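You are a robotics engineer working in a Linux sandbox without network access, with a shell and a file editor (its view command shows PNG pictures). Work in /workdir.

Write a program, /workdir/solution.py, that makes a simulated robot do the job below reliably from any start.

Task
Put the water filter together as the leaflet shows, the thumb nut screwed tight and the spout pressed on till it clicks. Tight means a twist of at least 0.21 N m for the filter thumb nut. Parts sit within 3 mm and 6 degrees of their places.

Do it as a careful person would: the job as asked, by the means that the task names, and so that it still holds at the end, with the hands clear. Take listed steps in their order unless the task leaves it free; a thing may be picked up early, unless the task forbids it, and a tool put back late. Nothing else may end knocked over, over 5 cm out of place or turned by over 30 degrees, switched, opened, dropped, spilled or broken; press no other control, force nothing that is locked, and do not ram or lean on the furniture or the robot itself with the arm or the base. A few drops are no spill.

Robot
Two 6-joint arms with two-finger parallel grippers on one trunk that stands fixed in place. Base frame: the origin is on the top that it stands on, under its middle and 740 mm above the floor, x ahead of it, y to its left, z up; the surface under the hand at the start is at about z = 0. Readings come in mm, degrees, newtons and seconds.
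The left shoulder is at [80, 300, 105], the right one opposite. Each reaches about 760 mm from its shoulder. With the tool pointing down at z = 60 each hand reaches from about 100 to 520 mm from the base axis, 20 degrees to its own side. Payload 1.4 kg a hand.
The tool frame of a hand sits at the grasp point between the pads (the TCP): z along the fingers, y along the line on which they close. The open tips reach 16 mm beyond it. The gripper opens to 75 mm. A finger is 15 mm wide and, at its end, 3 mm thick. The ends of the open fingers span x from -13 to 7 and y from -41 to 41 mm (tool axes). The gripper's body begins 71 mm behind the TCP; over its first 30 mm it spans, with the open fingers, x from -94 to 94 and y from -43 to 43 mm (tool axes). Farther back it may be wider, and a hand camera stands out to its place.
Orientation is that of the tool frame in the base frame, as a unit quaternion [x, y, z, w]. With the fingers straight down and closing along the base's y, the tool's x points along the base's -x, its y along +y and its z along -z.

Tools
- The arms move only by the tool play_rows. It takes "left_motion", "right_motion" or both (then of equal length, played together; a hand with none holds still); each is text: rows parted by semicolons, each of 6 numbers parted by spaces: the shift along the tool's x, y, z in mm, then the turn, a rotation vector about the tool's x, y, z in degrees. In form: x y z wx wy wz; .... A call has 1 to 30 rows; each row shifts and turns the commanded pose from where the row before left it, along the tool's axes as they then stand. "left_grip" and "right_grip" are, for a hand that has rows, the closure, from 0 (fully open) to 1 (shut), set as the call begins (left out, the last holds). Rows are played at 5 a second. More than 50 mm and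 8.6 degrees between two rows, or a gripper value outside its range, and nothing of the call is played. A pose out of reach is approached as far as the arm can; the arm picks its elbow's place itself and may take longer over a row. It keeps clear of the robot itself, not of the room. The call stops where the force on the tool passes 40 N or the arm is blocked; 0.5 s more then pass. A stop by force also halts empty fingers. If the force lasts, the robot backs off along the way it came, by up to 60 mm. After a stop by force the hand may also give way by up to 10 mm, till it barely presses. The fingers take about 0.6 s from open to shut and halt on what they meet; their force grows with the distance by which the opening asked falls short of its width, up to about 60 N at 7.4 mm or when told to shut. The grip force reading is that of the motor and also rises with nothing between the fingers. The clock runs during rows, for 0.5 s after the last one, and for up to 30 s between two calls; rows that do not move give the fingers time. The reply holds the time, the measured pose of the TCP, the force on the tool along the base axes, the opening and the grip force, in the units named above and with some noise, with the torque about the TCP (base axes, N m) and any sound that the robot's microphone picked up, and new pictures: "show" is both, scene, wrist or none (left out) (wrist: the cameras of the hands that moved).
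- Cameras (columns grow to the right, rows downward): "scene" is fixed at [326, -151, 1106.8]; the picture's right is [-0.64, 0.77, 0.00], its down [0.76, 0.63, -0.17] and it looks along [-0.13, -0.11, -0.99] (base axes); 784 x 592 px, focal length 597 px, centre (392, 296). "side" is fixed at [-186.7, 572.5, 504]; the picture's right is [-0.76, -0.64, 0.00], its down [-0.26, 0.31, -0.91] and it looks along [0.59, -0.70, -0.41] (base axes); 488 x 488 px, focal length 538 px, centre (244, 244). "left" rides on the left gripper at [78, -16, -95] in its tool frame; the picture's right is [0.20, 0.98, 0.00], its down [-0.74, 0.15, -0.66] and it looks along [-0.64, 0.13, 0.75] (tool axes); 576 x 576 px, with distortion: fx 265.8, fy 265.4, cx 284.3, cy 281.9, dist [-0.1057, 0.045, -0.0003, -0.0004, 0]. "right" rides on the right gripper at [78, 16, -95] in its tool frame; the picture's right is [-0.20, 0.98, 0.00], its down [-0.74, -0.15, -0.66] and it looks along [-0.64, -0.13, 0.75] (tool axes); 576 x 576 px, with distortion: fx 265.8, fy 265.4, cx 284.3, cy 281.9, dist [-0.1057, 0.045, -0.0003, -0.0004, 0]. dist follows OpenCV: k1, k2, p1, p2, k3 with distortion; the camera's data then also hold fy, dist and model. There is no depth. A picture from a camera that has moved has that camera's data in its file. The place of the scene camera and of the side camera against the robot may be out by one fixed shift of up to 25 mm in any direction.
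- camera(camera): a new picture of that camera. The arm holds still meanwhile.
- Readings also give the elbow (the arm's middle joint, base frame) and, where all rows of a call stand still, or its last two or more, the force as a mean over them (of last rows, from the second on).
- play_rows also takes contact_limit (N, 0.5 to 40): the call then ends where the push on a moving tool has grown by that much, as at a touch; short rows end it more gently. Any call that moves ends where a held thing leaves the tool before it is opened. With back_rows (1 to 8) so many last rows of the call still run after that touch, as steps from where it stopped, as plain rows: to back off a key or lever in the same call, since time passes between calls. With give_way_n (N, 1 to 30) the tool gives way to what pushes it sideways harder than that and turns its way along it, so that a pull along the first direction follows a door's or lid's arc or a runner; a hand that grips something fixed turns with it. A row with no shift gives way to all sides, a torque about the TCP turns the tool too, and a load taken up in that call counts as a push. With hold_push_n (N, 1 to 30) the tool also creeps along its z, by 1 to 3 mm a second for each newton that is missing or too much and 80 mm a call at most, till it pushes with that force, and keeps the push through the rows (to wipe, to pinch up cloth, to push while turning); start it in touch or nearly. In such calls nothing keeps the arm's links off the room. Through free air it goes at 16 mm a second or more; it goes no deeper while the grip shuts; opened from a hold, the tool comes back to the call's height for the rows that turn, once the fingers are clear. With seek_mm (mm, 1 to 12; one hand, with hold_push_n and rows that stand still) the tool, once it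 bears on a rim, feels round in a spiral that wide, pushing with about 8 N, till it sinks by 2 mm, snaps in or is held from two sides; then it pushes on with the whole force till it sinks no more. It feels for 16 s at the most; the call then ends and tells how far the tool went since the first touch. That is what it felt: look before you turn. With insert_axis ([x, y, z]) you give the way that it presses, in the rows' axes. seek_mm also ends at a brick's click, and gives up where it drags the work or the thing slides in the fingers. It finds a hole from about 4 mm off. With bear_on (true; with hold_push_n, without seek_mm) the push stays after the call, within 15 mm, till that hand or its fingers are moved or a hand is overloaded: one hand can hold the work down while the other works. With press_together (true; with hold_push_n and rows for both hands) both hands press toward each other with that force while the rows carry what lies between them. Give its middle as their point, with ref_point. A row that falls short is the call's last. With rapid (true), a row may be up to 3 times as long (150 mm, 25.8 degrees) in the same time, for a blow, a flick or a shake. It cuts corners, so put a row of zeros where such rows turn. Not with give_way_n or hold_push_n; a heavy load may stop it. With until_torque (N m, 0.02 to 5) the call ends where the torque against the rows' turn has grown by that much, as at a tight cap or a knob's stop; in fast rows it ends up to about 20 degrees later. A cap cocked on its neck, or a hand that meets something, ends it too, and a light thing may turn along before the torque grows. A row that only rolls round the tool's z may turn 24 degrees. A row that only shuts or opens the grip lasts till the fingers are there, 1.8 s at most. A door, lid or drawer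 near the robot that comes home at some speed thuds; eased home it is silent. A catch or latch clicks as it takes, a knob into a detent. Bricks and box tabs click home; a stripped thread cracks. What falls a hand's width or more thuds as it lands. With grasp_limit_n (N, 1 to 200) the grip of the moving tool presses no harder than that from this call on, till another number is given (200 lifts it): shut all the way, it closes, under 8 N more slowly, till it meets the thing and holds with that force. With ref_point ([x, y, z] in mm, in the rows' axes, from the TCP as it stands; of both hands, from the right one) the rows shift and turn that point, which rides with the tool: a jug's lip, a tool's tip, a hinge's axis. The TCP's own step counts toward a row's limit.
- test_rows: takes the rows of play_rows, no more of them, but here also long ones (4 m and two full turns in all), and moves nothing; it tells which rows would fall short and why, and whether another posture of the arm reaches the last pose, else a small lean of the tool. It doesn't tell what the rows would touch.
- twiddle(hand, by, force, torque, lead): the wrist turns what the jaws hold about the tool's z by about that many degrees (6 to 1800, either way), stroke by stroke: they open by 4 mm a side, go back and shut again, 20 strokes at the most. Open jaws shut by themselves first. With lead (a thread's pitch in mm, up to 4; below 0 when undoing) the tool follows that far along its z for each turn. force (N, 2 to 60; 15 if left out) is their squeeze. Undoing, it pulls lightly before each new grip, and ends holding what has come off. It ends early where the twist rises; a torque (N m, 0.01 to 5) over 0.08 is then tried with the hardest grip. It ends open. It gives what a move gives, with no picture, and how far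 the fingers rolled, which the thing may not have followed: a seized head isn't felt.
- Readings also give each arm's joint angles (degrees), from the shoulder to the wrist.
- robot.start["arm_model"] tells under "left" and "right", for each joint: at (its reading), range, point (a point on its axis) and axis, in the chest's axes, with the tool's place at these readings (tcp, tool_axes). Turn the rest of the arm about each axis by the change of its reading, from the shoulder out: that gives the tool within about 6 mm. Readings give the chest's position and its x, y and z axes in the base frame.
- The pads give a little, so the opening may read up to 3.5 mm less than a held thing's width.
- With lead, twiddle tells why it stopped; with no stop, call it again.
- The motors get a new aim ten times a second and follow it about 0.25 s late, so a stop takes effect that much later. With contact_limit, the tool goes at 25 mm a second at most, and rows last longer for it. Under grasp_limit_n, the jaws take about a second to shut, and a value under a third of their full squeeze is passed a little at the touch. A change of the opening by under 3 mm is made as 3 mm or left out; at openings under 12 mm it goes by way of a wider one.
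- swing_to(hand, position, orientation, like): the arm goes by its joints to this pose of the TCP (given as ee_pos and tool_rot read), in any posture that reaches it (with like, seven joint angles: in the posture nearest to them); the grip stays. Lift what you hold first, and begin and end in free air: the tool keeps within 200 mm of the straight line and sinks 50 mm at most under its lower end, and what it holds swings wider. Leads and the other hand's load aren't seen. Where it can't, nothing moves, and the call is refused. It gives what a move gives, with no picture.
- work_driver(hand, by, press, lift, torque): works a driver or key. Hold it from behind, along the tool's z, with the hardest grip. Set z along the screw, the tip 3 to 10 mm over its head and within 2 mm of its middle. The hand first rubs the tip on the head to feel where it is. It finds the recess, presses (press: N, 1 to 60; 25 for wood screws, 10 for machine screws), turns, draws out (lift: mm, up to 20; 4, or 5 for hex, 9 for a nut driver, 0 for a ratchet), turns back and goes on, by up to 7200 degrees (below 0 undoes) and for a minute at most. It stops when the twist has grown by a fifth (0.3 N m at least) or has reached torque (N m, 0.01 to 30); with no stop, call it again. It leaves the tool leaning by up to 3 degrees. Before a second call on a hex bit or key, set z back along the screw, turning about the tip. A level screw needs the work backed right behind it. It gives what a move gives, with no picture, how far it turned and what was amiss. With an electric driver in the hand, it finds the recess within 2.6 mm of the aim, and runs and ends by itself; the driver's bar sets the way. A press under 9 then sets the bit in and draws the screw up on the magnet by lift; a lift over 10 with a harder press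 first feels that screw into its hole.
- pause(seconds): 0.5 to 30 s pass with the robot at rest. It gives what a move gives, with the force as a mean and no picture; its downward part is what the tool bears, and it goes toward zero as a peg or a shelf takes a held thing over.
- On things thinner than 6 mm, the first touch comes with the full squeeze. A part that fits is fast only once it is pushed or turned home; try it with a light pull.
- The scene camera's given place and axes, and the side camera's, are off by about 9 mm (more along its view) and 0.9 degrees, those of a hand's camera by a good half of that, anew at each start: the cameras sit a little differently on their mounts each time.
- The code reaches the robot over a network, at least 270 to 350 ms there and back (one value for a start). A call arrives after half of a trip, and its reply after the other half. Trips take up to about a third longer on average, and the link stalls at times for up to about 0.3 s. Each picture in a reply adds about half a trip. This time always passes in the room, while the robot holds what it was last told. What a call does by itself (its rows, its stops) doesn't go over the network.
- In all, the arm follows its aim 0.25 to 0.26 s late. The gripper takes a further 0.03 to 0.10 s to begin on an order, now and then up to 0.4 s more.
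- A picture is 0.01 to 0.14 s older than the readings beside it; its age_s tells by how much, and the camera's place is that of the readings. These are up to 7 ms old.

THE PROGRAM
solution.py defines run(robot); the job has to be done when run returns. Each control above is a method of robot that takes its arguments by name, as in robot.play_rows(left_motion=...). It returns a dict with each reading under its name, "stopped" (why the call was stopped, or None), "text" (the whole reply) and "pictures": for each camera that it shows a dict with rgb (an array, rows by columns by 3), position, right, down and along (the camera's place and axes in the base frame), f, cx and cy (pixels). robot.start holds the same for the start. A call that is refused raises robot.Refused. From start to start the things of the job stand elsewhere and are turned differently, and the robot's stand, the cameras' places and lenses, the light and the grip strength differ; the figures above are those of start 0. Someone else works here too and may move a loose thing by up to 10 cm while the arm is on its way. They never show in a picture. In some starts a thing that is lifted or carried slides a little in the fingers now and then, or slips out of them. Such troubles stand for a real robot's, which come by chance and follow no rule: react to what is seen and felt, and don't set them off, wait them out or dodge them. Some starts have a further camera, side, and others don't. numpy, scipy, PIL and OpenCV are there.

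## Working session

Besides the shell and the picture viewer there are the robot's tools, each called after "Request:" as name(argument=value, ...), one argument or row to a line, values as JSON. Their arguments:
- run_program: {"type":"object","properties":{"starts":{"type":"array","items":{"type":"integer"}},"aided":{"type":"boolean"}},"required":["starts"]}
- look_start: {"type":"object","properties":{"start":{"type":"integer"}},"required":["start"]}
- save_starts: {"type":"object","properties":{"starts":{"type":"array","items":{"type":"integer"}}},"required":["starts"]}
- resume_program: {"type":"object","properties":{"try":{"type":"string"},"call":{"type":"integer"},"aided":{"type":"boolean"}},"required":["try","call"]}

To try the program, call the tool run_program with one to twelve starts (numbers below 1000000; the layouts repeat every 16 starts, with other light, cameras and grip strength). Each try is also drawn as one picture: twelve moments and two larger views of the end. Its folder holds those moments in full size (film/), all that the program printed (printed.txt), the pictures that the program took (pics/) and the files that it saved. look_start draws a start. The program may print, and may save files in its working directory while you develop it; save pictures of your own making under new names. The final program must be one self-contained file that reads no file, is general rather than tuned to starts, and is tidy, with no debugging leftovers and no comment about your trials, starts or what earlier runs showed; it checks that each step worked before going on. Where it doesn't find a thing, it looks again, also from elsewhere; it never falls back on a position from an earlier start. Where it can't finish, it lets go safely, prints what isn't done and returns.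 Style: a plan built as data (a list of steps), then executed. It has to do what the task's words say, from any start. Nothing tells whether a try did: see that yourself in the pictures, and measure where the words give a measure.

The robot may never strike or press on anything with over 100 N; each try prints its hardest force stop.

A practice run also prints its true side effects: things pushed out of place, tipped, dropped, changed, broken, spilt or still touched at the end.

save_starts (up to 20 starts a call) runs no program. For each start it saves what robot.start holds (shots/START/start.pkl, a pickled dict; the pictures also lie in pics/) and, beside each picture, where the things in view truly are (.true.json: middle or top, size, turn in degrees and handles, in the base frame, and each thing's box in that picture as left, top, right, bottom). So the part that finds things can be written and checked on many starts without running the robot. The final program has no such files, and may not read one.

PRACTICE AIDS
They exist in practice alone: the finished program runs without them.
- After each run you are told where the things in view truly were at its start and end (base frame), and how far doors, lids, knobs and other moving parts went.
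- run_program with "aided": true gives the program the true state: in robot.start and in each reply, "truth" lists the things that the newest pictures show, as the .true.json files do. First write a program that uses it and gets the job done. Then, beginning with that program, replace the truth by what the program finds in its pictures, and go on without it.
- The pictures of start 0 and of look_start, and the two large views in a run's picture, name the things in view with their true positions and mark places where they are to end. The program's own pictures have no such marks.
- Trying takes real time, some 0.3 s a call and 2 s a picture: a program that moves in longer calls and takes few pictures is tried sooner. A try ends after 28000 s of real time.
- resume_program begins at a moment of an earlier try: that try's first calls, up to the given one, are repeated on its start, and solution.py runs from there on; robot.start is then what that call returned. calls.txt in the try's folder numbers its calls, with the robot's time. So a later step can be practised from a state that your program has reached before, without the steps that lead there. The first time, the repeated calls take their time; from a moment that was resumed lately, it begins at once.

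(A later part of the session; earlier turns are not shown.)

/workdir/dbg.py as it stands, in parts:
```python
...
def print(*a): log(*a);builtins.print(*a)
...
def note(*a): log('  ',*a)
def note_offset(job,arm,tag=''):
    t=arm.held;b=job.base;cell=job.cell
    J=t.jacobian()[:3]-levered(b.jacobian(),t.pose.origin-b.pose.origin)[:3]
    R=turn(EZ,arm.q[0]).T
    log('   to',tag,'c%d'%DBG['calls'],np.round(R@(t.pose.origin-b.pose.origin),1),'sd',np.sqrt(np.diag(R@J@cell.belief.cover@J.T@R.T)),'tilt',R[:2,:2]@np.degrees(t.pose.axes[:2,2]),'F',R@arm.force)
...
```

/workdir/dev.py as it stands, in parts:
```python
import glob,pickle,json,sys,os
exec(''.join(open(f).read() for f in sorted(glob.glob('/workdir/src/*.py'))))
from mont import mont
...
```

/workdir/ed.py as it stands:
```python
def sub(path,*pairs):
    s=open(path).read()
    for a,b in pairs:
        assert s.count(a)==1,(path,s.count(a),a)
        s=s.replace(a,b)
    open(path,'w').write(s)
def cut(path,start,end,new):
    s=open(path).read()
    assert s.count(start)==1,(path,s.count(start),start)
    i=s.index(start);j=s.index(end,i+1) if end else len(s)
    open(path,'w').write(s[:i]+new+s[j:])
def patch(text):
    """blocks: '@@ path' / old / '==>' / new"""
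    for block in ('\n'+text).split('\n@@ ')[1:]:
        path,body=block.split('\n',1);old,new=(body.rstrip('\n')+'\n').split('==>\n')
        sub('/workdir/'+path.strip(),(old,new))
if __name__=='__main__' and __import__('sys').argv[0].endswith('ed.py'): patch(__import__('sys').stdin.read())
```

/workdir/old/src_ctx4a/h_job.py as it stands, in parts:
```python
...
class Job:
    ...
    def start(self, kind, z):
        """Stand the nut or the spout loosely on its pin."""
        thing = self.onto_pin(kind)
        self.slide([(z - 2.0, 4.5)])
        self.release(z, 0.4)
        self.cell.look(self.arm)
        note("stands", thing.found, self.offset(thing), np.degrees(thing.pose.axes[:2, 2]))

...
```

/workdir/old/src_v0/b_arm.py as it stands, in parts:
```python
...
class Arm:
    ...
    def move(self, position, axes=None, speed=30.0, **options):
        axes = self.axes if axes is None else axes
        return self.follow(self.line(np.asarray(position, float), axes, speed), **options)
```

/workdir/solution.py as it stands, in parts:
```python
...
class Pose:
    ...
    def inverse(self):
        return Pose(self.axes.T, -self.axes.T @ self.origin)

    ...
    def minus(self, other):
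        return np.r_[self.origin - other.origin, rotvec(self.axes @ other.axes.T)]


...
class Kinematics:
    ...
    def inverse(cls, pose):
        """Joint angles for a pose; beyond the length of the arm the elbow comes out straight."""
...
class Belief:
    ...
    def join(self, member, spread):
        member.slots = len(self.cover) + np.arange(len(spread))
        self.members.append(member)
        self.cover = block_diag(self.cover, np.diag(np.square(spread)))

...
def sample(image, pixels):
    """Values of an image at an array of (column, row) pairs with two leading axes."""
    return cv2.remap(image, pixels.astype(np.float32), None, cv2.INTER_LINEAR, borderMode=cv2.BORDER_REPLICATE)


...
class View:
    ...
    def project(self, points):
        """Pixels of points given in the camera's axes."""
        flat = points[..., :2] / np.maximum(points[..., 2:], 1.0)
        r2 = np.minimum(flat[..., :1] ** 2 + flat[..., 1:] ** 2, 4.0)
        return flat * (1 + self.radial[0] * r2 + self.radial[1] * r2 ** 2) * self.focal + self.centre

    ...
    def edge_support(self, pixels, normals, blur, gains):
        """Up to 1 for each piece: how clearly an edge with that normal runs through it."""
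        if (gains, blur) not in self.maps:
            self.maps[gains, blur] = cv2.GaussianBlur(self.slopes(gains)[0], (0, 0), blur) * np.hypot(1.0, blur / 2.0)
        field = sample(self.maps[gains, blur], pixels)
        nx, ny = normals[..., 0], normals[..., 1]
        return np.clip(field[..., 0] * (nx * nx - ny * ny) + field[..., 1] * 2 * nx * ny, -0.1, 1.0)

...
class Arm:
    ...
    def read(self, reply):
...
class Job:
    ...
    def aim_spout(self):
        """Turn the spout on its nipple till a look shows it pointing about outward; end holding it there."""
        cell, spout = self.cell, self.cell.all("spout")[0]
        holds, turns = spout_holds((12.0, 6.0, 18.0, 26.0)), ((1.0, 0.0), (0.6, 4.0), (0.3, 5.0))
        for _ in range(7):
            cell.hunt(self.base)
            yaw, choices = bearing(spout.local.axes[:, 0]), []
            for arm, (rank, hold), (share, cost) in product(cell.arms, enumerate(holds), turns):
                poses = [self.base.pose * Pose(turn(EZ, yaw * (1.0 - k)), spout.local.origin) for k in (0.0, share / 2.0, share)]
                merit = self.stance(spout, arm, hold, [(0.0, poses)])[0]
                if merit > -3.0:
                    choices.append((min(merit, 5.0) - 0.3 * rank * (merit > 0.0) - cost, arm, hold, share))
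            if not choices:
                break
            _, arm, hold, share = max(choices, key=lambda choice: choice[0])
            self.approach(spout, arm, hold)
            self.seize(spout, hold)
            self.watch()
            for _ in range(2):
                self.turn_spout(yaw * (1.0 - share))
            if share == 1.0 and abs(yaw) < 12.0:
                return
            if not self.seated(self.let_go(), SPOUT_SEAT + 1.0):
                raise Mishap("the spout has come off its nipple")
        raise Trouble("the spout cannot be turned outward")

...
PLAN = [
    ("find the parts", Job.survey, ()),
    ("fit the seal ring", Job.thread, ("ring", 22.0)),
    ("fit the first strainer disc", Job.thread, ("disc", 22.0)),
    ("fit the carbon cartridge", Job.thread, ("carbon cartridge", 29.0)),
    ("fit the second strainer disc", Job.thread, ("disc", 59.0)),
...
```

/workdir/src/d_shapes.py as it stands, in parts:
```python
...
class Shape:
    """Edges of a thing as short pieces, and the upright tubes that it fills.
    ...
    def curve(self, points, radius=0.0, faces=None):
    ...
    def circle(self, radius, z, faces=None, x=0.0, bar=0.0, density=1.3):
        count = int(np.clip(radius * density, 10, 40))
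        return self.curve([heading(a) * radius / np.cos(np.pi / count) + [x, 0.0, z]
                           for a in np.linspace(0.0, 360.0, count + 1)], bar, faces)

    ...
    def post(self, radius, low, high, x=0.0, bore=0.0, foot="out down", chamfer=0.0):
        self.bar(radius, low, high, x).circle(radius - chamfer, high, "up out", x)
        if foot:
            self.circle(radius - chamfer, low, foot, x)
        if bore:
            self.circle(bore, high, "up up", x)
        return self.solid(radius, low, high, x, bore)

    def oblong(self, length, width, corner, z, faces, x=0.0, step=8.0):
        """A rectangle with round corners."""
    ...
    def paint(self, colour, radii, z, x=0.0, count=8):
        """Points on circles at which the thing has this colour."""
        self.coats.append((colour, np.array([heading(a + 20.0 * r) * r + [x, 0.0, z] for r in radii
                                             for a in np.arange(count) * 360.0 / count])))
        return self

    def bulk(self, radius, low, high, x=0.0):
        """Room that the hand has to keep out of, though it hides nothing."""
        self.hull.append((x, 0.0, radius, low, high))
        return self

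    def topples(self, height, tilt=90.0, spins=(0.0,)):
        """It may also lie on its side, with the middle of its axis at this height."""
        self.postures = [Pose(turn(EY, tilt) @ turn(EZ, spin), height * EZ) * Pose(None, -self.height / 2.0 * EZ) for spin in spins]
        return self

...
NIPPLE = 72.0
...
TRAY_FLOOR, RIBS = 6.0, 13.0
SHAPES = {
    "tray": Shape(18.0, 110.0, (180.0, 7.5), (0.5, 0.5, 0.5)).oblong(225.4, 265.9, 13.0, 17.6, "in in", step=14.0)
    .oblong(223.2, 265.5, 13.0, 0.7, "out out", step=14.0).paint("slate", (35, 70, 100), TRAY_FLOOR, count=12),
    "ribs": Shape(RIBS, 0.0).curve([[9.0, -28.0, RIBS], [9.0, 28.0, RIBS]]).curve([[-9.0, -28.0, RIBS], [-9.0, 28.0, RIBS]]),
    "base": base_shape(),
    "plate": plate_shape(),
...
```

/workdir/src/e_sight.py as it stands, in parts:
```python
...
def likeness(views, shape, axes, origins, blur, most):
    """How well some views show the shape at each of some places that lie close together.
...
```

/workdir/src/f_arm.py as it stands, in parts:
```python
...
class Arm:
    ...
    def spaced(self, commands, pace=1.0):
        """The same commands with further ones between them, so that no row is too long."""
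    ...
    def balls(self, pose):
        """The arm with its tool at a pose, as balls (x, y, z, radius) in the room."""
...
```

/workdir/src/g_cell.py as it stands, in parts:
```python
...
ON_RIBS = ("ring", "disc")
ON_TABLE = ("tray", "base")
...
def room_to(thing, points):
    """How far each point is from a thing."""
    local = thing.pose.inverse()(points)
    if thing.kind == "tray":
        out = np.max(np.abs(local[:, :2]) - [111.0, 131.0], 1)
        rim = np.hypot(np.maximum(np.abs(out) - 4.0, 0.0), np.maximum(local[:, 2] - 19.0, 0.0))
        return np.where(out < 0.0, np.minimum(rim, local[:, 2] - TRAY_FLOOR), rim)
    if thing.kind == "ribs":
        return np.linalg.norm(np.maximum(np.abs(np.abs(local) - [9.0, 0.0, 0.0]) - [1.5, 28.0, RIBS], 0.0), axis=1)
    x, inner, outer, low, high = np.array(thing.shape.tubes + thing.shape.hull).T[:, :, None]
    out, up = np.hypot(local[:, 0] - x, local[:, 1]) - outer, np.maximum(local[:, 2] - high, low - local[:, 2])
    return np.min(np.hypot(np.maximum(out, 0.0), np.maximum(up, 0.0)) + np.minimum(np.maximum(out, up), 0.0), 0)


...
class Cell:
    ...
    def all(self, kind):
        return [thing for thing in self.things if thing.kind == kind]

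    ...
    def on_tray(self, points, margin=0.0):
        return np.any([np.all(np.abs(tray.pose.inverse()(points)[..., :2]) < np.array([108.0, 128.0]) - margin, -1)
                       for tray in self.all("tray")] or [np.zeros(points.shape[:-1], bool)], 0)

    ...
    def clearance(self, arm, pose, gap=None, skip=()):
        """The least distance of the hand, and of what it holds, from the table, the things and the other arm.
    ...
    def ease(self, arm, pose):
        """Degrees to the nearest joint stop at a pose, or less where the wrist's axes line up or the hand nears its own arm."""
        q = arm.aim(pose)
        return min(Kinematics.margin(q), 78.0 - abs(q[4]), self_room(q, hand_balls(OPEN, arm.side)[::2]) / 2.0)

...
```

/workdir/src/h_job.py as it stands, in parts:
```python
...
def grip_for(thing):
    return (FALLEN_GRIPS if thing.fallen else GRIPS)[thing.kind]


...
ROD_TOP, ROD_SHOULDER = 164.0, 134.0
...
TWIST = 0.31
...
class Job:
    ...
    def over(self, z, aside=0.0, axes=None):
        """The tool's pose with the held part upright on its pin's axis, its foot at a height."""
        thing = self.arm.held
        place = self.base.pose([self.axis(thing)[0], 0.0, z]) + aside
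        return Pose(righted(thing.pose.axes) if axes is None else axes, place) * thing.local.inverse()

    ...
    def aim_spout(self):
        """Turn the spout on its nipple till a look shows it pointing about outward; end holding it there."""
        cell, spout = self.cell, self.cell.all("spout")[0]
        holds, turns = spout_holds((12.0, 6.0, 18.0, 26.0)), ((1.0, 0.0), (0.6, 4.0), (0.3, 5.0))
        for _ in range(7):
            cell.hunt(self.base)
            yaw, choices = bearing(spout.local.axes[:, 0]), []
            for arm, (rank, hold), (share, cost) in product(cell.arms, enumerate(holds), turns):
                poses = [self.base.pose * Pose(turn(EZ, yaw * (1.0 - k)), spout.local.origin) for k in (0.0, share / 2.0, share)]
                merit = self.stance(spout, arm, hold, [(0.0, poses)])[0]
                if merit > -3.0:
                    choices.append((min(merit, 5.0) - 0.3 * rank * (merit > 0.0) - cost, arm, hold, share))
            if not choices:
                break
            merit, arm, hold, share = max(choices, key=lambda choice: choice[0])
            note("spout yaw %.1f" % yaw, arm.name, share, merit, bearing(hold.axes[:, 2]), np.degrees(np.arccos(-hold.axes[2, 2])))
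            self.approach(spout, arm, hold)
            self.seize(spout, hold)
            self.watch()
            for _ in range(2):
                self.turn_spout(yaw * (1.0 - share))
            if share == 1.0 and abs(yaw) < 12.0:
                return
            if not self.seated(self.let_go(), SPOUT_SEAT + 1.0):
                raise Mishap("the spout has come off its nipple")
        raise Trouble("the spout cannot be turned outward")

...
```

```bash
cd /workdir && cat > mkfinal.py <<'EOF'
import glob,re,ast,io,tokenize,sys
HEAD='''"""Put the water filter together: stack its parts on the rod, screw the thumb nut tight, press the spout on.

Things are found by laying models of their edges onto the pictures. One joint estimate holds their
places together with the errors of the arms and cameras, so that each look at a part and its pin
corrects the hand as well. PLAN, at the end, lists the steps; each checks its own result.
"""

'''
parts=[]
for f in sorted(glob.glob('/workdir/src/*.py')):
    parts.append('\n'.join(l for l in open(f).read().split('\n') if not re.match(r'\s*note(_offset)?\(',l)).strip('\n'))
s=HEAD+'\n\n\n'.join(parts)+'\n'
s=s.replace("            merit, arm, hold, share = max(choices","            _, arm, hold, share = max(choices")
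assert 'note(' not in s and 'note_offset' not in s
ref=ast.dump(ast.parse(s));W=124;changed=[]
def wrap_once(s,skip):
    lines=s.split('\n');stack=[];cands={};prev=None
    for t in tokenize.generate_tokens(io.StringIO(s).readline):
        r=t.start[0]-1
        if r<len(lines) and len(lines[r])>W and stack and prev and prev.end[0]==t.start[0] and t.type!=tokenize.NL and t.string not in ')]}':
            binary=prev.type in(tokenize.NAME,tokenize.NUMBER,tokenize.STRING) and prev.string not in('in','if','else') or prev.string in ')]'
            cost=0 if t.string=='for' else 1 if prev.string==',' else {'if':.5,'else':1,'or':1,'and':1.5,'+':2,'-':2}.get(t.string) if binary else None
            ind=stack[-1][1]
            if cost is not None and prev.end[1]<=W and ind+len(lines[r])-t.start[1]<=W and t.start[1]>ind+8:
                cands.setdefault(r,[]).append((len(stack)*3+cost-t.start[1]/200,t.start[1],ind))
        if t.type==tokenize.OP and t.string in '([{': stack.append(t.end)
        elif t.type==tokenize.OP and t.string in ')]}': stack.pop()
        prev=t
    for r in sorted(cands,reverse=True):
        _,c,ind=min(cands[r]);lines[r:r+1]=[lines[r][:c].rstrip(),' '*ind+lines[r][c:]];changed.append('\n'.join(lines[r:r+2]))
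    return '\n'.join(lines)
s=wrap_once(s,())
assert ast.dump(ast.parse(s))==ref
if '-v' in sys.argv: print(*changed[::-1],sep='\n')
print(*['LONG '+l for l in s.split('\n') if len(l)>W],sep='\n')
open('/workdir/solution.py','w').write(s)
print(len(s.split('\n')),'lines; longest',max(map(len,s.split('\n'))))
EOF
sed -i 's/    x, inner, outer, low, high = np.array(thing.shape.tubes/    x, _, outer, low, high = np.array(thing.shape.tubes/' src/g_cell.py; python3 mkfinal.py -v
```

```text
            rows = np.c_[points[:-1] + half, half, np.full(len(half), signed), normals[first], normals[second],
                         np.full(len(half), len(soft))]
        self.postures = [Pose(turn(EY, tilt) @ turn(EZ, spin), height * EZ) * Pose(None, -self.height / 2.0 * EZ)
                         for spin in spins]
    return shape.circle(22.0, 6.85, "up out soft", density=2.0).circle(21.85, 0.6, "out down",
                                                                       density=2.0).paint("blue", (8, 20), 7.0)
    shape = Shape(164.0, 70.0, (360.0, 15.0)).oblong(149.2, 99.4, 26.0, 20.1, "up out", 19.5).oblong(148.0, 98.8, 26.0, 0.2,
                                                                                                     "out out", 19.5)
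    shape.post(35.0, 22.0, 31.9, bore=30.4, foot="out out").post(3.1, 27.0, 38.7, NIPPLE, foot=None).circle(9.9, 25.5,
                                                                                                            "up up", NIPPLE)
    return shape.paint("white", (41,), 22.0).paint("white", (17,), 22.0, NIPPLE).bulk(55.0, 0.0, 22.0).bulk(55.0, 0.0, 22.0,
                                                                                                            42.0)
    return shape.curve(arch, 3.7).bulk(4.0, 108.0, 119.0, 11.0).bulk(4.0, 108.0, 119.0, 29.0).topples(6.9, 93.0,
                                                                                                      (90.0, -90.0))
    finger = np.array([[2, 1.5, 14, 2], [-3, 1.5, 14, 2], [2, 2.5, 5, 3], [-10, 2.5, 6, 3], [1, 3.5, -8, 4],
                       [-21, 3.5, -8, 4],
                       [-48, 11, -42, 10], [-6, 14, -58, 12], [-34, 14, -58, 12], [-62, 14, -58, 12], [-82, 10, -62, 11]],
                      float)
    rest = [[-44, 0, -125, 45], [-44, 0, -170, 45], [25, 5 * -side, -125, 14], [55, 10 * -side, -115, 14],
            [84, 16 * -side, -103, 19]]
    "ribs": Shape(RIBS, 0.0).curve([[9.0, -28.0, RIBS], [9.0, 28.0, RIBS]]).curve([[-9.0, -28.0, RIBS],
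                                                                                   [-9.0, 28.0, RIBS]]),
        free = facing & (seen[:, 2] > 15.0) & ((sample(view.open,
                                                       view.project(seen)[None])[0] > 0.99) | (thing is view.in_front))
    across = np.vstack([np.einsum("ka,kan->kn", line.normals[pick], motion)
                        for line, pick, motion in zip(lines, picks, motions)])
        draws = np.vstack([best, best[random.integers(len(best), size=1500)]
                           + random.normal(size=(1500, len(sizes))) * width])
            support = view.edge_support(line.pixels[pick] + shifts, line.normals[pick], blur,
                                        line.thing.shape.gains).mean(1)
                support *= coat_factor(view, line.thing.shape,
                                       lambda spots: view.project(seen(spots)) + shifts.mean(1)[:, None])
    shown = sorted((thing for thing in things if thing.shown > 0.25),
                   key=lambda thing: (thing.kind in FAINT, thing.kind == "tray", thing.shown < 0.7))
    trusted = [thing for thing in shown
               if thing.standing() and not thing.doubted and (thing.confirmed or thing.kind != "tray")]
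        good = [line.thing for line in lines
                if line.thing.match > line.thing.shape.least + 0.1 * nudge + max(5.0 / line.count - 0.15, 0.0)]
                    cv2.circle(rest.open, pixel.astype(int), int(1.0 + 8.0 * view.focal[0] / np.linalg.norm(point)), 0.0,
                               -1)
        pixels, _, normals = view.trace(back(origins[:, None] + points[pick] @ axes.T),
                                        shape.pieces[pick, 3:6] @ axes.T @ eye.axes)
        width = 2.0 ** np.round(np.log2(np.clip(blur * view.focal[0] / np.linalg.norm(eye.origin - origins.mean(0)), 0.5,
                                                8.0)))
        support += ((view.edge_support(pixels, normals, width, shape.gains) * free).T * coat).T.reshape(len(origins), 3,
                                                                                                        -1).mean(2)
        self.doubt += np.diag(np.r_[np.zeros(6), 3.0, 10.0, 10.0, 10.0, 3.0, 3.0, np.ones(6)]) * 1e-4 * min(travel + 3.0,
                                                                                                            25.0)
        commands = [self.command] * wait + self.spaced(commands, 2.8
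                                                       if options.get("rapid") else 1.0) + [commands[-1]] * rest
            count = int(max(np.linalg.norm(step[:3]) / 42.0, np.linalg.norm(step[3:]) / 7.5,
                            np.abs(q - last).max() / 9.0) / pace) + 1
        room = min(room, np.min(np.linalg.norm(points - start - np.outer(share, end - start), axis=1) - balls[:, 3])
                   - radius)
            ribs.local.axes = min(self.all("tray"),
                                  key=lambda tray: np.linalg.norm(tray.pose.origin - ribs.pose.origin)).pose.axes
        z = np.where(self.on_tray(points) & (thing.kind not in ON_TABLE), RIBS
                     if laid_out and thing.kind in ON_RIBS else TRAY_FLOOR, 0.0)
        shape = SHAPES["plate"] if thing.kind == "base" and any(other.parent is thing
                                                                for other in self.things) else thing.shape
            sought = [thing for thing in self.unseen + [thing for thing in self.things if thing.doubted]
                      if thing.kind in kinds]
        yield from tour([tray.pose([x, y, 0.0]) for tray in self.all("tray") for x in (-50.0, 50.0) for y in (-60.0, 60.0)],
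                        (40.0, -40.0))
                room = np.minimum(room, apart
                                  - np.clip(0.92 * (apart - balls[:, 3]), 0.0, berth) * (thing.kind not in ON_TABLE))
        poses = [Pose(turn(across, lean) @ pose.axes, at_height(pose.origin, max(z, pose.origin[2])))
                 for lean in range(0, 60, 2)]
        for lean, roll, aside in product(np.arange(6.0, 52.0, 8.0), np.arange(-110.0, 111.0, 20.0),
                                         np.arange(-80.0, 81.0, 20.0)):
                choices.append((6.0 * ray[2] - tilt / 15.0 - height / 60.0
                                + abs(wrap(bearing(ray) - outward - swing)) / 20.0 + twisted / 40.0, pose))
    return [pinch(turn(EY, -lean) @ attitude(yaw, 0.0), [-26.0, 0.0, 2.0], depth) for lean in leans
            for yaw in (90.0, -90.0)]
    **{name + " cartridge": round_grip(44.0, 30.0, 20.0, (16.0, 24.0, 32.0, 40.0))
       for name in ("carbon", "resin", "mineral")},
            return [(abs(off) / 60.0,
                     [self.base.pose * Pose(turn(EZ, off), [NIPPLE, 0.0, z]) for z in (NIPPLE_TOP + 20.0, SPOUT_SEAT)])
            if all(np.min(room_to(other, move(balls[:, :3])) - balls[:, 3]) > (0.0 if other.kind in ("tray", "ribs")
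                                                                               else 25.0)
            scores = likeness([view], thing.shape, axes, origins, 0.4,
                              72) - 0.004 * np.linalg.norm(slides, axis=1) - 0.001 * abs(angle)
                     and self.cell.clearance(self.arm, self.over(z), grip_for(thing).open, [thing]) > 2.0),
                    max(seat, ROD_TOP - 9.0))
            thing.put(Pose(thing.pose.axes, places[np.argmax(scores)]), [1.0, 1.0, 1.0, 2.0, 2.0, 2.0 * thing.shape.turned],
                      self.base)
        return pinch(attitude(bearing(self.base.pose.origin - arm.stand) + angle, lean),
                     self.base.pose([0.0, 0.0, nut.local.origin[2] + 12.0]))
            ends = [next((a for a in sense * np.arange(0.0, 100.0, 4.0)
                          if self.cell.ease(arm, self.on_nut(arm, lean, a + 4.0 * sense)) < 3.0),
        whole = arm.follow([arm.bearing_down(arm.aim(self.on_nut(arm, lean, a)), push) for a in angles], rest=2, free=0.0,
                           **options)
                poses = [self.base.pose * Pose(turn(EZ, yaw * (1.0 - k)), spout.local.origin)
                         for k in (0.0, share / 2.0, share)]
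LONG             elif other is not thing and not other.parent and not other.doubted and (other.kind == "tray") == (thing.kind == "tray"):
LONG         """Degrees to the nearest joint stop at a pose, or less where the wrist's axes line up or the hand nears its own arm."""
LONG         """(cost, poses) for a round part turned about its axis; first the hand leans away from its arm, or comes from above."""
LONG             if thing.doubted or self.base.doubted and thing.parent or np.linalg.norm(moved[:3]) > 12.0 or np.linalg.norm(moved[3:]) > 15.0:
LONG         return (self.source.inverse() * self.taken * thing.local).axes[2, 2] < np.cos(np.radians(45.0 if thing.kind == "spout" else 15.0))
LONG         """Bring the held part over its pin, following the base if that has been moved; if the hand hides it, look from aside."""
LONG         """Lower the held part to within `slack` of a height, centring it anew where it catches; tell whether it got there."""
LONG         """Take a part that has been let go to rest on its pin at a height; draw the fingers out from under a spout's arch."""
2013 lines; longest 139
```

```bash
cd /workdir && python3 ed.py <<'EOF'
@@ src/d_shapes.py
    return shape.circle(22.0, 6.85, "up out soft", density=2.0).circle(21.85, 0.6, "out down", density=2.0).paint("blue", (8, 20), 7.0)
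==>
    shape.circle(22.0, 6.85, "up out soft", density=2.0).circle(21.85, 0.6, "out down", density=2.0)
    return shape.paint("blue", (8, 20), 7.0)
@@ src/d_shapes.py
    shape = Shape(164.0, 70.0, (360.0, 15.0)).oblong(149.2, 99.4, 26.0, 20.1, "up out", 19.5).oblong(148.0, 98.8, 26.0, 0.2, "out out", 19.5)
    shape.post(35.0, 22.0, 31.9, bore=30.4, foot="out out").post(3.1, 27.0, 38.7, NIPPLE, foot=None).circle(9.9, 25.5, "up up", NIPPLE)
    return shape.paint("white", (41,), 22.0).paint("white", (17,), 22.0, NIPPLE).bulk(55.0, 0.0, 22.0).bulk(55.0, 0.0, 22.0, 42.0)
==>
    shape = Shape(164.0, 70.0, (360.0, 15.0))
    shape.oblong(149.2, 99.4, 26.0, 20.1, "up out", 19.5).oblong(148.0, 98.8, 26.0, 0.2, "out out", 19.5)
    shape.post(35.0, 22.0, 31.9, bore=30.4, foot="out out")
    shape.post(3.1, 27.0, 38.7, NIPPLE, foot=None).circle(9.9, 25.5, "up up", NIPPLE)
    shape.paint("white", (41,), 22.0).paint("white", (17,), 22.0, NIPPLE)
    return shape.bulk(55.0, 0.0, 22.0).bulk(55.0, 0.0, 22.0, 42.0)
@@ src/d_shapes.py
    return shape.curve(arch, 3.7).bulk(4.0, 108.0, 119.0, 11.0).bulk(4.0, 108.0, 119.0, 29.0).topples(6.9, 93.0, (90.0, -90.0))
==>
    shape.curve(arch, 3.7).bulk(4.0, 108.0, 119.0, 11.0).bulk(4.0, 108.0, 119.0, 29.0)
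    return shape.topples(6.9, 93.0, (90.0, -90.0))
@@ src/d_shapes.py
    finger = np.array([[2, 1.5, 14, 2], [-3, 1.5, 14, 2], [2, 2.5, 5, 3], [-10, 2.5, 6, 3], [1, 3.5, -8, 4], [-21, 3.5, -8, 4],
                       [-1, 7, -24, 7], [-18, 7, -24, 7], [-33, 7, -24, 7], [-4, 11, -42, 10], [-26, 11, -42, 10],
                       [-48, 11, -42, 10], [-6, 14, -58, 12], [-34, 14, -58, 12], [-62, 14, -58, 12], [-82, 10, -62, 11]], float)
    body = [[x, y, -75.0, 13.0] for x in np.linspace(-82, -6, 6) for y in np.linspace(-33, 33, 5)]
    rest = [[-44, 0, -125, 45], [-44, 0, -170, 45], [25, 5 * -side, -125, 14], [55, 10 * -side, -115, 14], [84, 16 * -side, -103, 19]]
    return np.vstack([(finger + [0, gap / 2, 0, 0]) * [1, f, 1, 1] for f in (-1, 1)] + [body, rest])
==>
    finger = np.array([[2, 1.5, 14, 2], [-3, 1.5, 14, 2], [2, 2.5, 5, 3], [-10, 2.5, 6, 3],
                       [1, 3.5, -8, 4], [-21, 3.5, -8, 4], [-1, 7, -24, 7], [-18, 7, -24, 7],
                       [-33, 7, -24, 7], [-4, 11, -42, 10], [-26, 11, -42, 10], [-48, 11, -42, 10],
                       [-6, 14, -58, 12], [-34, 14, -58, 12], [-62, 14, -58, 12], [-82, 10, -62, 11]])
    body = [[x, y, -75.0, 13.0] for x in np.linspace(-82, -6, 6) for y in np.linspace(-33, 33, 5)]
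    wrist = [[-44, 0, -125, 45], [-44, 0, -170, 45]]
    camera = [[25, 5 * -side, -125, 14], [55, 10 * -side, -115, 14], [84, 16 * -side, -103, 19]]
    return np.vstack([(finger + [0, gap / 2, 0, 0]) * [1, f, 1, 1] for f in (-1, 1)] + [body, wrist, camera])
@@ src/d_shapes.py
    "tray": Shape(18.0, 110.0, (180.0, 7.5), (0.5, 0.5, 0.5)).oblong(225.4, 265.9, 13.0, 17.6, "in in", step=14.0)
    .oblong(223.2, 265.5, 13.0, 0.7, "out out", step=14.0).paint("slate", (35, 70, 100), TRAY_FLOOR, count=12),
    "ribs": Shape(RIBS, 0.0).curve([[9.0, -28.0, RIBS], [9.0, 28.0, RIBS]]).curve([[-9.0, -28.0, RIBS], [-9.0, 28.0, RIBS]]),
==>
    "tray": tray_shape(),
    "ribs": Shape(RIBS, 0.0).curve([[9, -28, RIBS], [9, 28, RIBS]]).curve([[-9, -28, RIBS], [-9, 28, RIBS]]),
@@ src/d_shapes.py
def cartridge(colour, radius, bore):
==>
def tray_shape():
    shape = Shape(18.0, 110.0, (180.0, 7.5), (0.5, 0.5, 0.5))
    shape.oblong(225.4, 265.9, 13.0, 17.6, "in in", step=14.0).oblong(223.2, 265.5, 13.0, 0.7, "out out", step=14.0)
    return shape.paint("slate", (35, 70, 100), TRAY_FLOOR, count=12)


def cartridge(colour, radius, bore):
@@ src/e_sight.py
        free = facing & (seen[:, 2] > 15.0) & ((sample(view.open, view.project(seen)[None])[0] > 0.99) | (thing is view.in_front))
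==>
        unblocked = sample(view.open, view.project(seen)[None])[0] > 0.99
        free = facing & (seen[:, 2] > 15.0) & (unblocked | (thing is view.in_front))
@@ src/e_sight.py
        draws = np.vstack([best, best[random.integers(len(best), size=1500)] + random.normal(size=(1500, len(sizes))) * width])
==>
        centres = best[random.integers(len(best), size=1500)]
        draws = np.vstack([best, centres + random.normal(size=centres.shape) * width])
@@ src/e_sight.py
                    cv2.circle(rest.open, pixel.astype(int), int(1.0 + 8.0 * view.focal[0] / np.linalg.norm(point)), 0.0, -1)
==>
                    radius = int(1.0 + 8.0 * view.focal[0] / np.linalg.norm(point))
                    cv2.circle(rest.open, pixel.astype(int), radius, 0.0, -1)
@@ src/e_sight.py
        width = 2.0 ** np.round(np.log2(np.clip(blur * view.focal[0] / np.linalg.norm(eye.origin - origins.mean(0)), 0.5, 8.0)))
==>
        scale = view.focal[0] / np.linalg.norm(eye.origin - origins.mean(0))
        width = 2.0 ** np.round(np.log2(np.clip(blur * scale, 0.5, 8.0)))
@@ src/e_sight.py
        support += ((view.edge_support(pixels, normals, width, shape.gains) * free).T * coat).T.reshape(len(origins), 3, -1).mean(2)
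==>
        edges = view.edge_support(pixels, normals, width, shape.gains) * free
        support += (edges.T * coat).T.reshape(len(origins), 3, -1).mean(2)
@@ src/f_arm.py
        self.doubt += np.diag(np.r_[np.zeros(6), 3.0, 10.0, 10.0, 10.0, 3.0, 3.0, np.ones(6)]) * 1e-4 * min(travel + 3.0, 25.0)
==>
        drift = np.r_[np.zeros(6), 3.0, 10.0, 10.0, 10.0, 3.0, 3.0, np.ones(6)] * 1e-4
        self.doubt += np.diag(drift) * min(travel + 3.0, 25.0)
@@ src/f_arm.py
        commands = [self.command] * wait + self.spaced(commands, 2.8 if options.get("rapid") else 1.0) + [commands[-1]] * rest
==>
        pace = 2.8 if options.get("rapid") else 1.0
        commands = [self.command] * wait + self.spaced(commands, pace) + [commands[-1]] * rest
@@ src/g_cell.py
        room = min(room, np.min(np.linalg.norm(points - start - np.outer(share, end - start), axis=1) - balls[:, 3]) - radius)
==>
        apart = np.linalg.norm(points - start - np.outer(share, end - start), axis=1)
        room = min(room, np.min(apart - balls[:, 3]) - radius)
@@ src/g_cell.py
        z = np.where(self.on_tray(points) & (thing.kind not in ON_TABLE), RIBS if laid_out and thing.kind in ON_RIBS else TRAY_FLOOR, 0.0)
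        for other in self.things:
            apart = np.linalg.norm((points - other.pose.origin)[:, :2], axis=1)
==>
        floor = RIBS if laid_out and thing.kind in ON_RIBS else TRAY_FLOOR
        z = np.where(self.on_tray(points) & (thing.kind not in ON_TABLE), floor, 0.0)
        for other in self.things:
            apart = np.linalg.norm((points - other.pose.origin)[:, :2], axis=1)
            rival = other is not thing and (other.kind == "tray") == (thing.kind == "tray")
@@ src/g_cell.py
            elif other is not thing and not other.parent and not other.doubted and (other.kind == "tray") == (thing.kind == "tray"):
==>
            elif rival and not other.parent and not other.doubted:
@@ src/g_cell.py
        shape = SHAPES["plate"] if thing.kind == "base" and any(other.parent is thing for other in self.things) else thing.shape
==>
        stacked = thing.kind == "base" and any(other.parent is thing for other in self.things)
        shape = SHAPES["plate"] if stacked else thing.shape
@@ src/g_cell.py
                room = np.minimum(room, apart - np.clip(0.92 * (apart - balls[:, 3]), 0.0, berth) * (thing.kind not in ON_TABLE))
==>
                unsure = np.clip(0.92 * (apart - balls[:, 3]), 0.0, berth) * (thing.kind not in ON_TABLE)
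                room = np.minimum(room, apart - unsure)
@@ src/g_cell.py
        """Degrees to the nearest joint stop at a pose, or less where the wrist's axes line up or the hand nears its own arm."""
==>
        """Degrees to the nearest joint stop, or less where the wrist's axes line up or the hand nears its own arm."""
@@ src/h_job.py
        """(cost, poses) for a round part turned about its axis; first the hand leans away from its arm, or comes from above."""
==>
        """(cost, poses) for a round part turned about its axis; at best the hand leans outward, or comes from above."""
@@ src/h_job.py
            if all(np.min(room_to(other, move(balls[:, :3])) - balls[:, 3]) > (0.0 if other.kind in ("tray", "ribs") else 25.0)
==>
            if all(np.min(room_to(other, move(balls[:, :3])) - balls[:, 3]) > 25.0 * (other.kind not in ("tray", "ribs"))
@@ src/h_job.py
            moved = (thing.pose * grasp).minus(goal)
            if thing.doubted or self.base.doubted and thing.parent or np.linalg.norm(moved[:3]) > 12.0 or np.linalg.norm(moved[3:]) > 15.0:
==>
            shifted, turned = np.linalg.norm((thing.pose * grasp).minus(goal).reshape(2, 3), axis=1)
            if thing.doubted or self.base.doubted and thing.parent or shifted > 12.0 or turned > 15.0:
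@@ src/h_job.py
        return (self.source.inverse() * self.taken * thing.local).axes[2, 2] < np.cos(np.radians(45.0 if thing.kind == "spout" else 15.0))
==>
        swung = self.source.inverse() * self.taken * thing.local
        return swung.axes[2, 2] < np.cos(np.radians(45.0 if thing.kind == "spout" else 15.0))
@@ src/h_job.py
            scores = likeness([view], thing.shape, axes, origins, 0.4, 72) - 0.004 * np.linalg.norm(slides, axis=1) - 0.001 * abs(angle)
==>
            costs = 0.004 * np.linalg.norm(slides, axis=1) + 0.001 * abs(angle)
            scores = likeness([view], thing.shape, axes, origins, 0.4, 72) - costs
@@ src/h_job.py
        """Bring the held part over its pin, following the base if that has been moved; if the hand hides it, look from aside."""
==>
        """Bring the held part over its pin, following the base if it has moved; if the hand hides it, look from aside."""
@@ src/h_job.py
        """Lower the held part to within `slack` of a height, centring it anew where it catches; tell whether it got there."""
==>
        """Lower the held part to within `slack` of a height, centring it where it catches; tell whether it got there."""
@@ src/h_job.py
        """Take a part that has been let go to rest on its pin at a height; draw the fingers out from under a spout's arch."""
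==>
        """Take a part just let go to rest on its pin at a height; draw the fingers out from under a spout's arch."""
@@ src/h_job.py
        thing = self.arm.held
        return next((z for z in np.arange(seat, ROD_TOP - 9.0, 1.5)
                     if self.cell.ease(self.arm, self.over(z)) > 1.0
                     and self.cell.clearance(self.arm, self.over(z), grip_for(thing).open, [thing]) > 2.0), max(seat, ROD_TOP - 9.0))
==>
        cell, arm, thing = self.cell, self.arm, self.arm.held
        for z in np.arange(seat, ROD_TOP - 9.0, 1.5):
            pose = self.over(z)
            if cell.ease(arm, pose) > 1.0 and cell.clearance(arm, pose, grip_for(thing).open, [thing]) > 2.0:
                return z
        return max(seat, ROD_TOP - 9.0)
EOF
python3 mkfinal.py; python3 lint.py; OMP_NUM_THREADS=1 timeout 550 python3 mock2.py 031_start35/p0 1 0.05 3 4 7 8 2>&1 | grep -v "^fit\|^set\|^run\|^screw\|^press" | tail -5
python3 - <<'EOF'
import glob,numpy as np
A={};B={}
exec(''.join(open(f).read() for f in sorted(glob.glob('/workdir/old/src_ctx10a/*.py'))),A);exec(open('/workdir/solution.py').read(),B)
for k,a in A['SHAPES'].items():
    b=B['SHAPES'][k];assert np.allclose(a.pieces,b.pieces) and a.tubes==b.tubes and a.hull==b.hull and len(a.coats)==len(b.coats) and len(a.postures)==len(b.postures) and a.gains==b.gains and a.turns==b.turns,k
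assert np.allclose(A['hand_balls'](50,1),B['hand_balls'](50,1));print('same')
EOF
```

```text
2018 lines; longest 124
undefined set()
[(120, 27), (130, 0), (135, 0), (140, 0)]
3 DONE 439 14s
4 DONE 375 9s
7 DONE 371 10s
8 DONE 412 14s
same
```

```bash
cd /workdir && python3 ed.py <<'EOF'
@@ src/h_job.py
            if twist >= TWIST or stiff >= 60.0 and twist >= TWIST - 0.04:
==>
            if twist >= TWIST or stiff >= 60.0 and twist >= TWIST - 0.04:
                print("The thumb nut is tight: %.2f N m." % twist)
EOF
python3 mkfinal.py && cp solution.py old/final_a.py && cp -r src old/src_ctx10b
```

```text
2019 lines; longest 124
```

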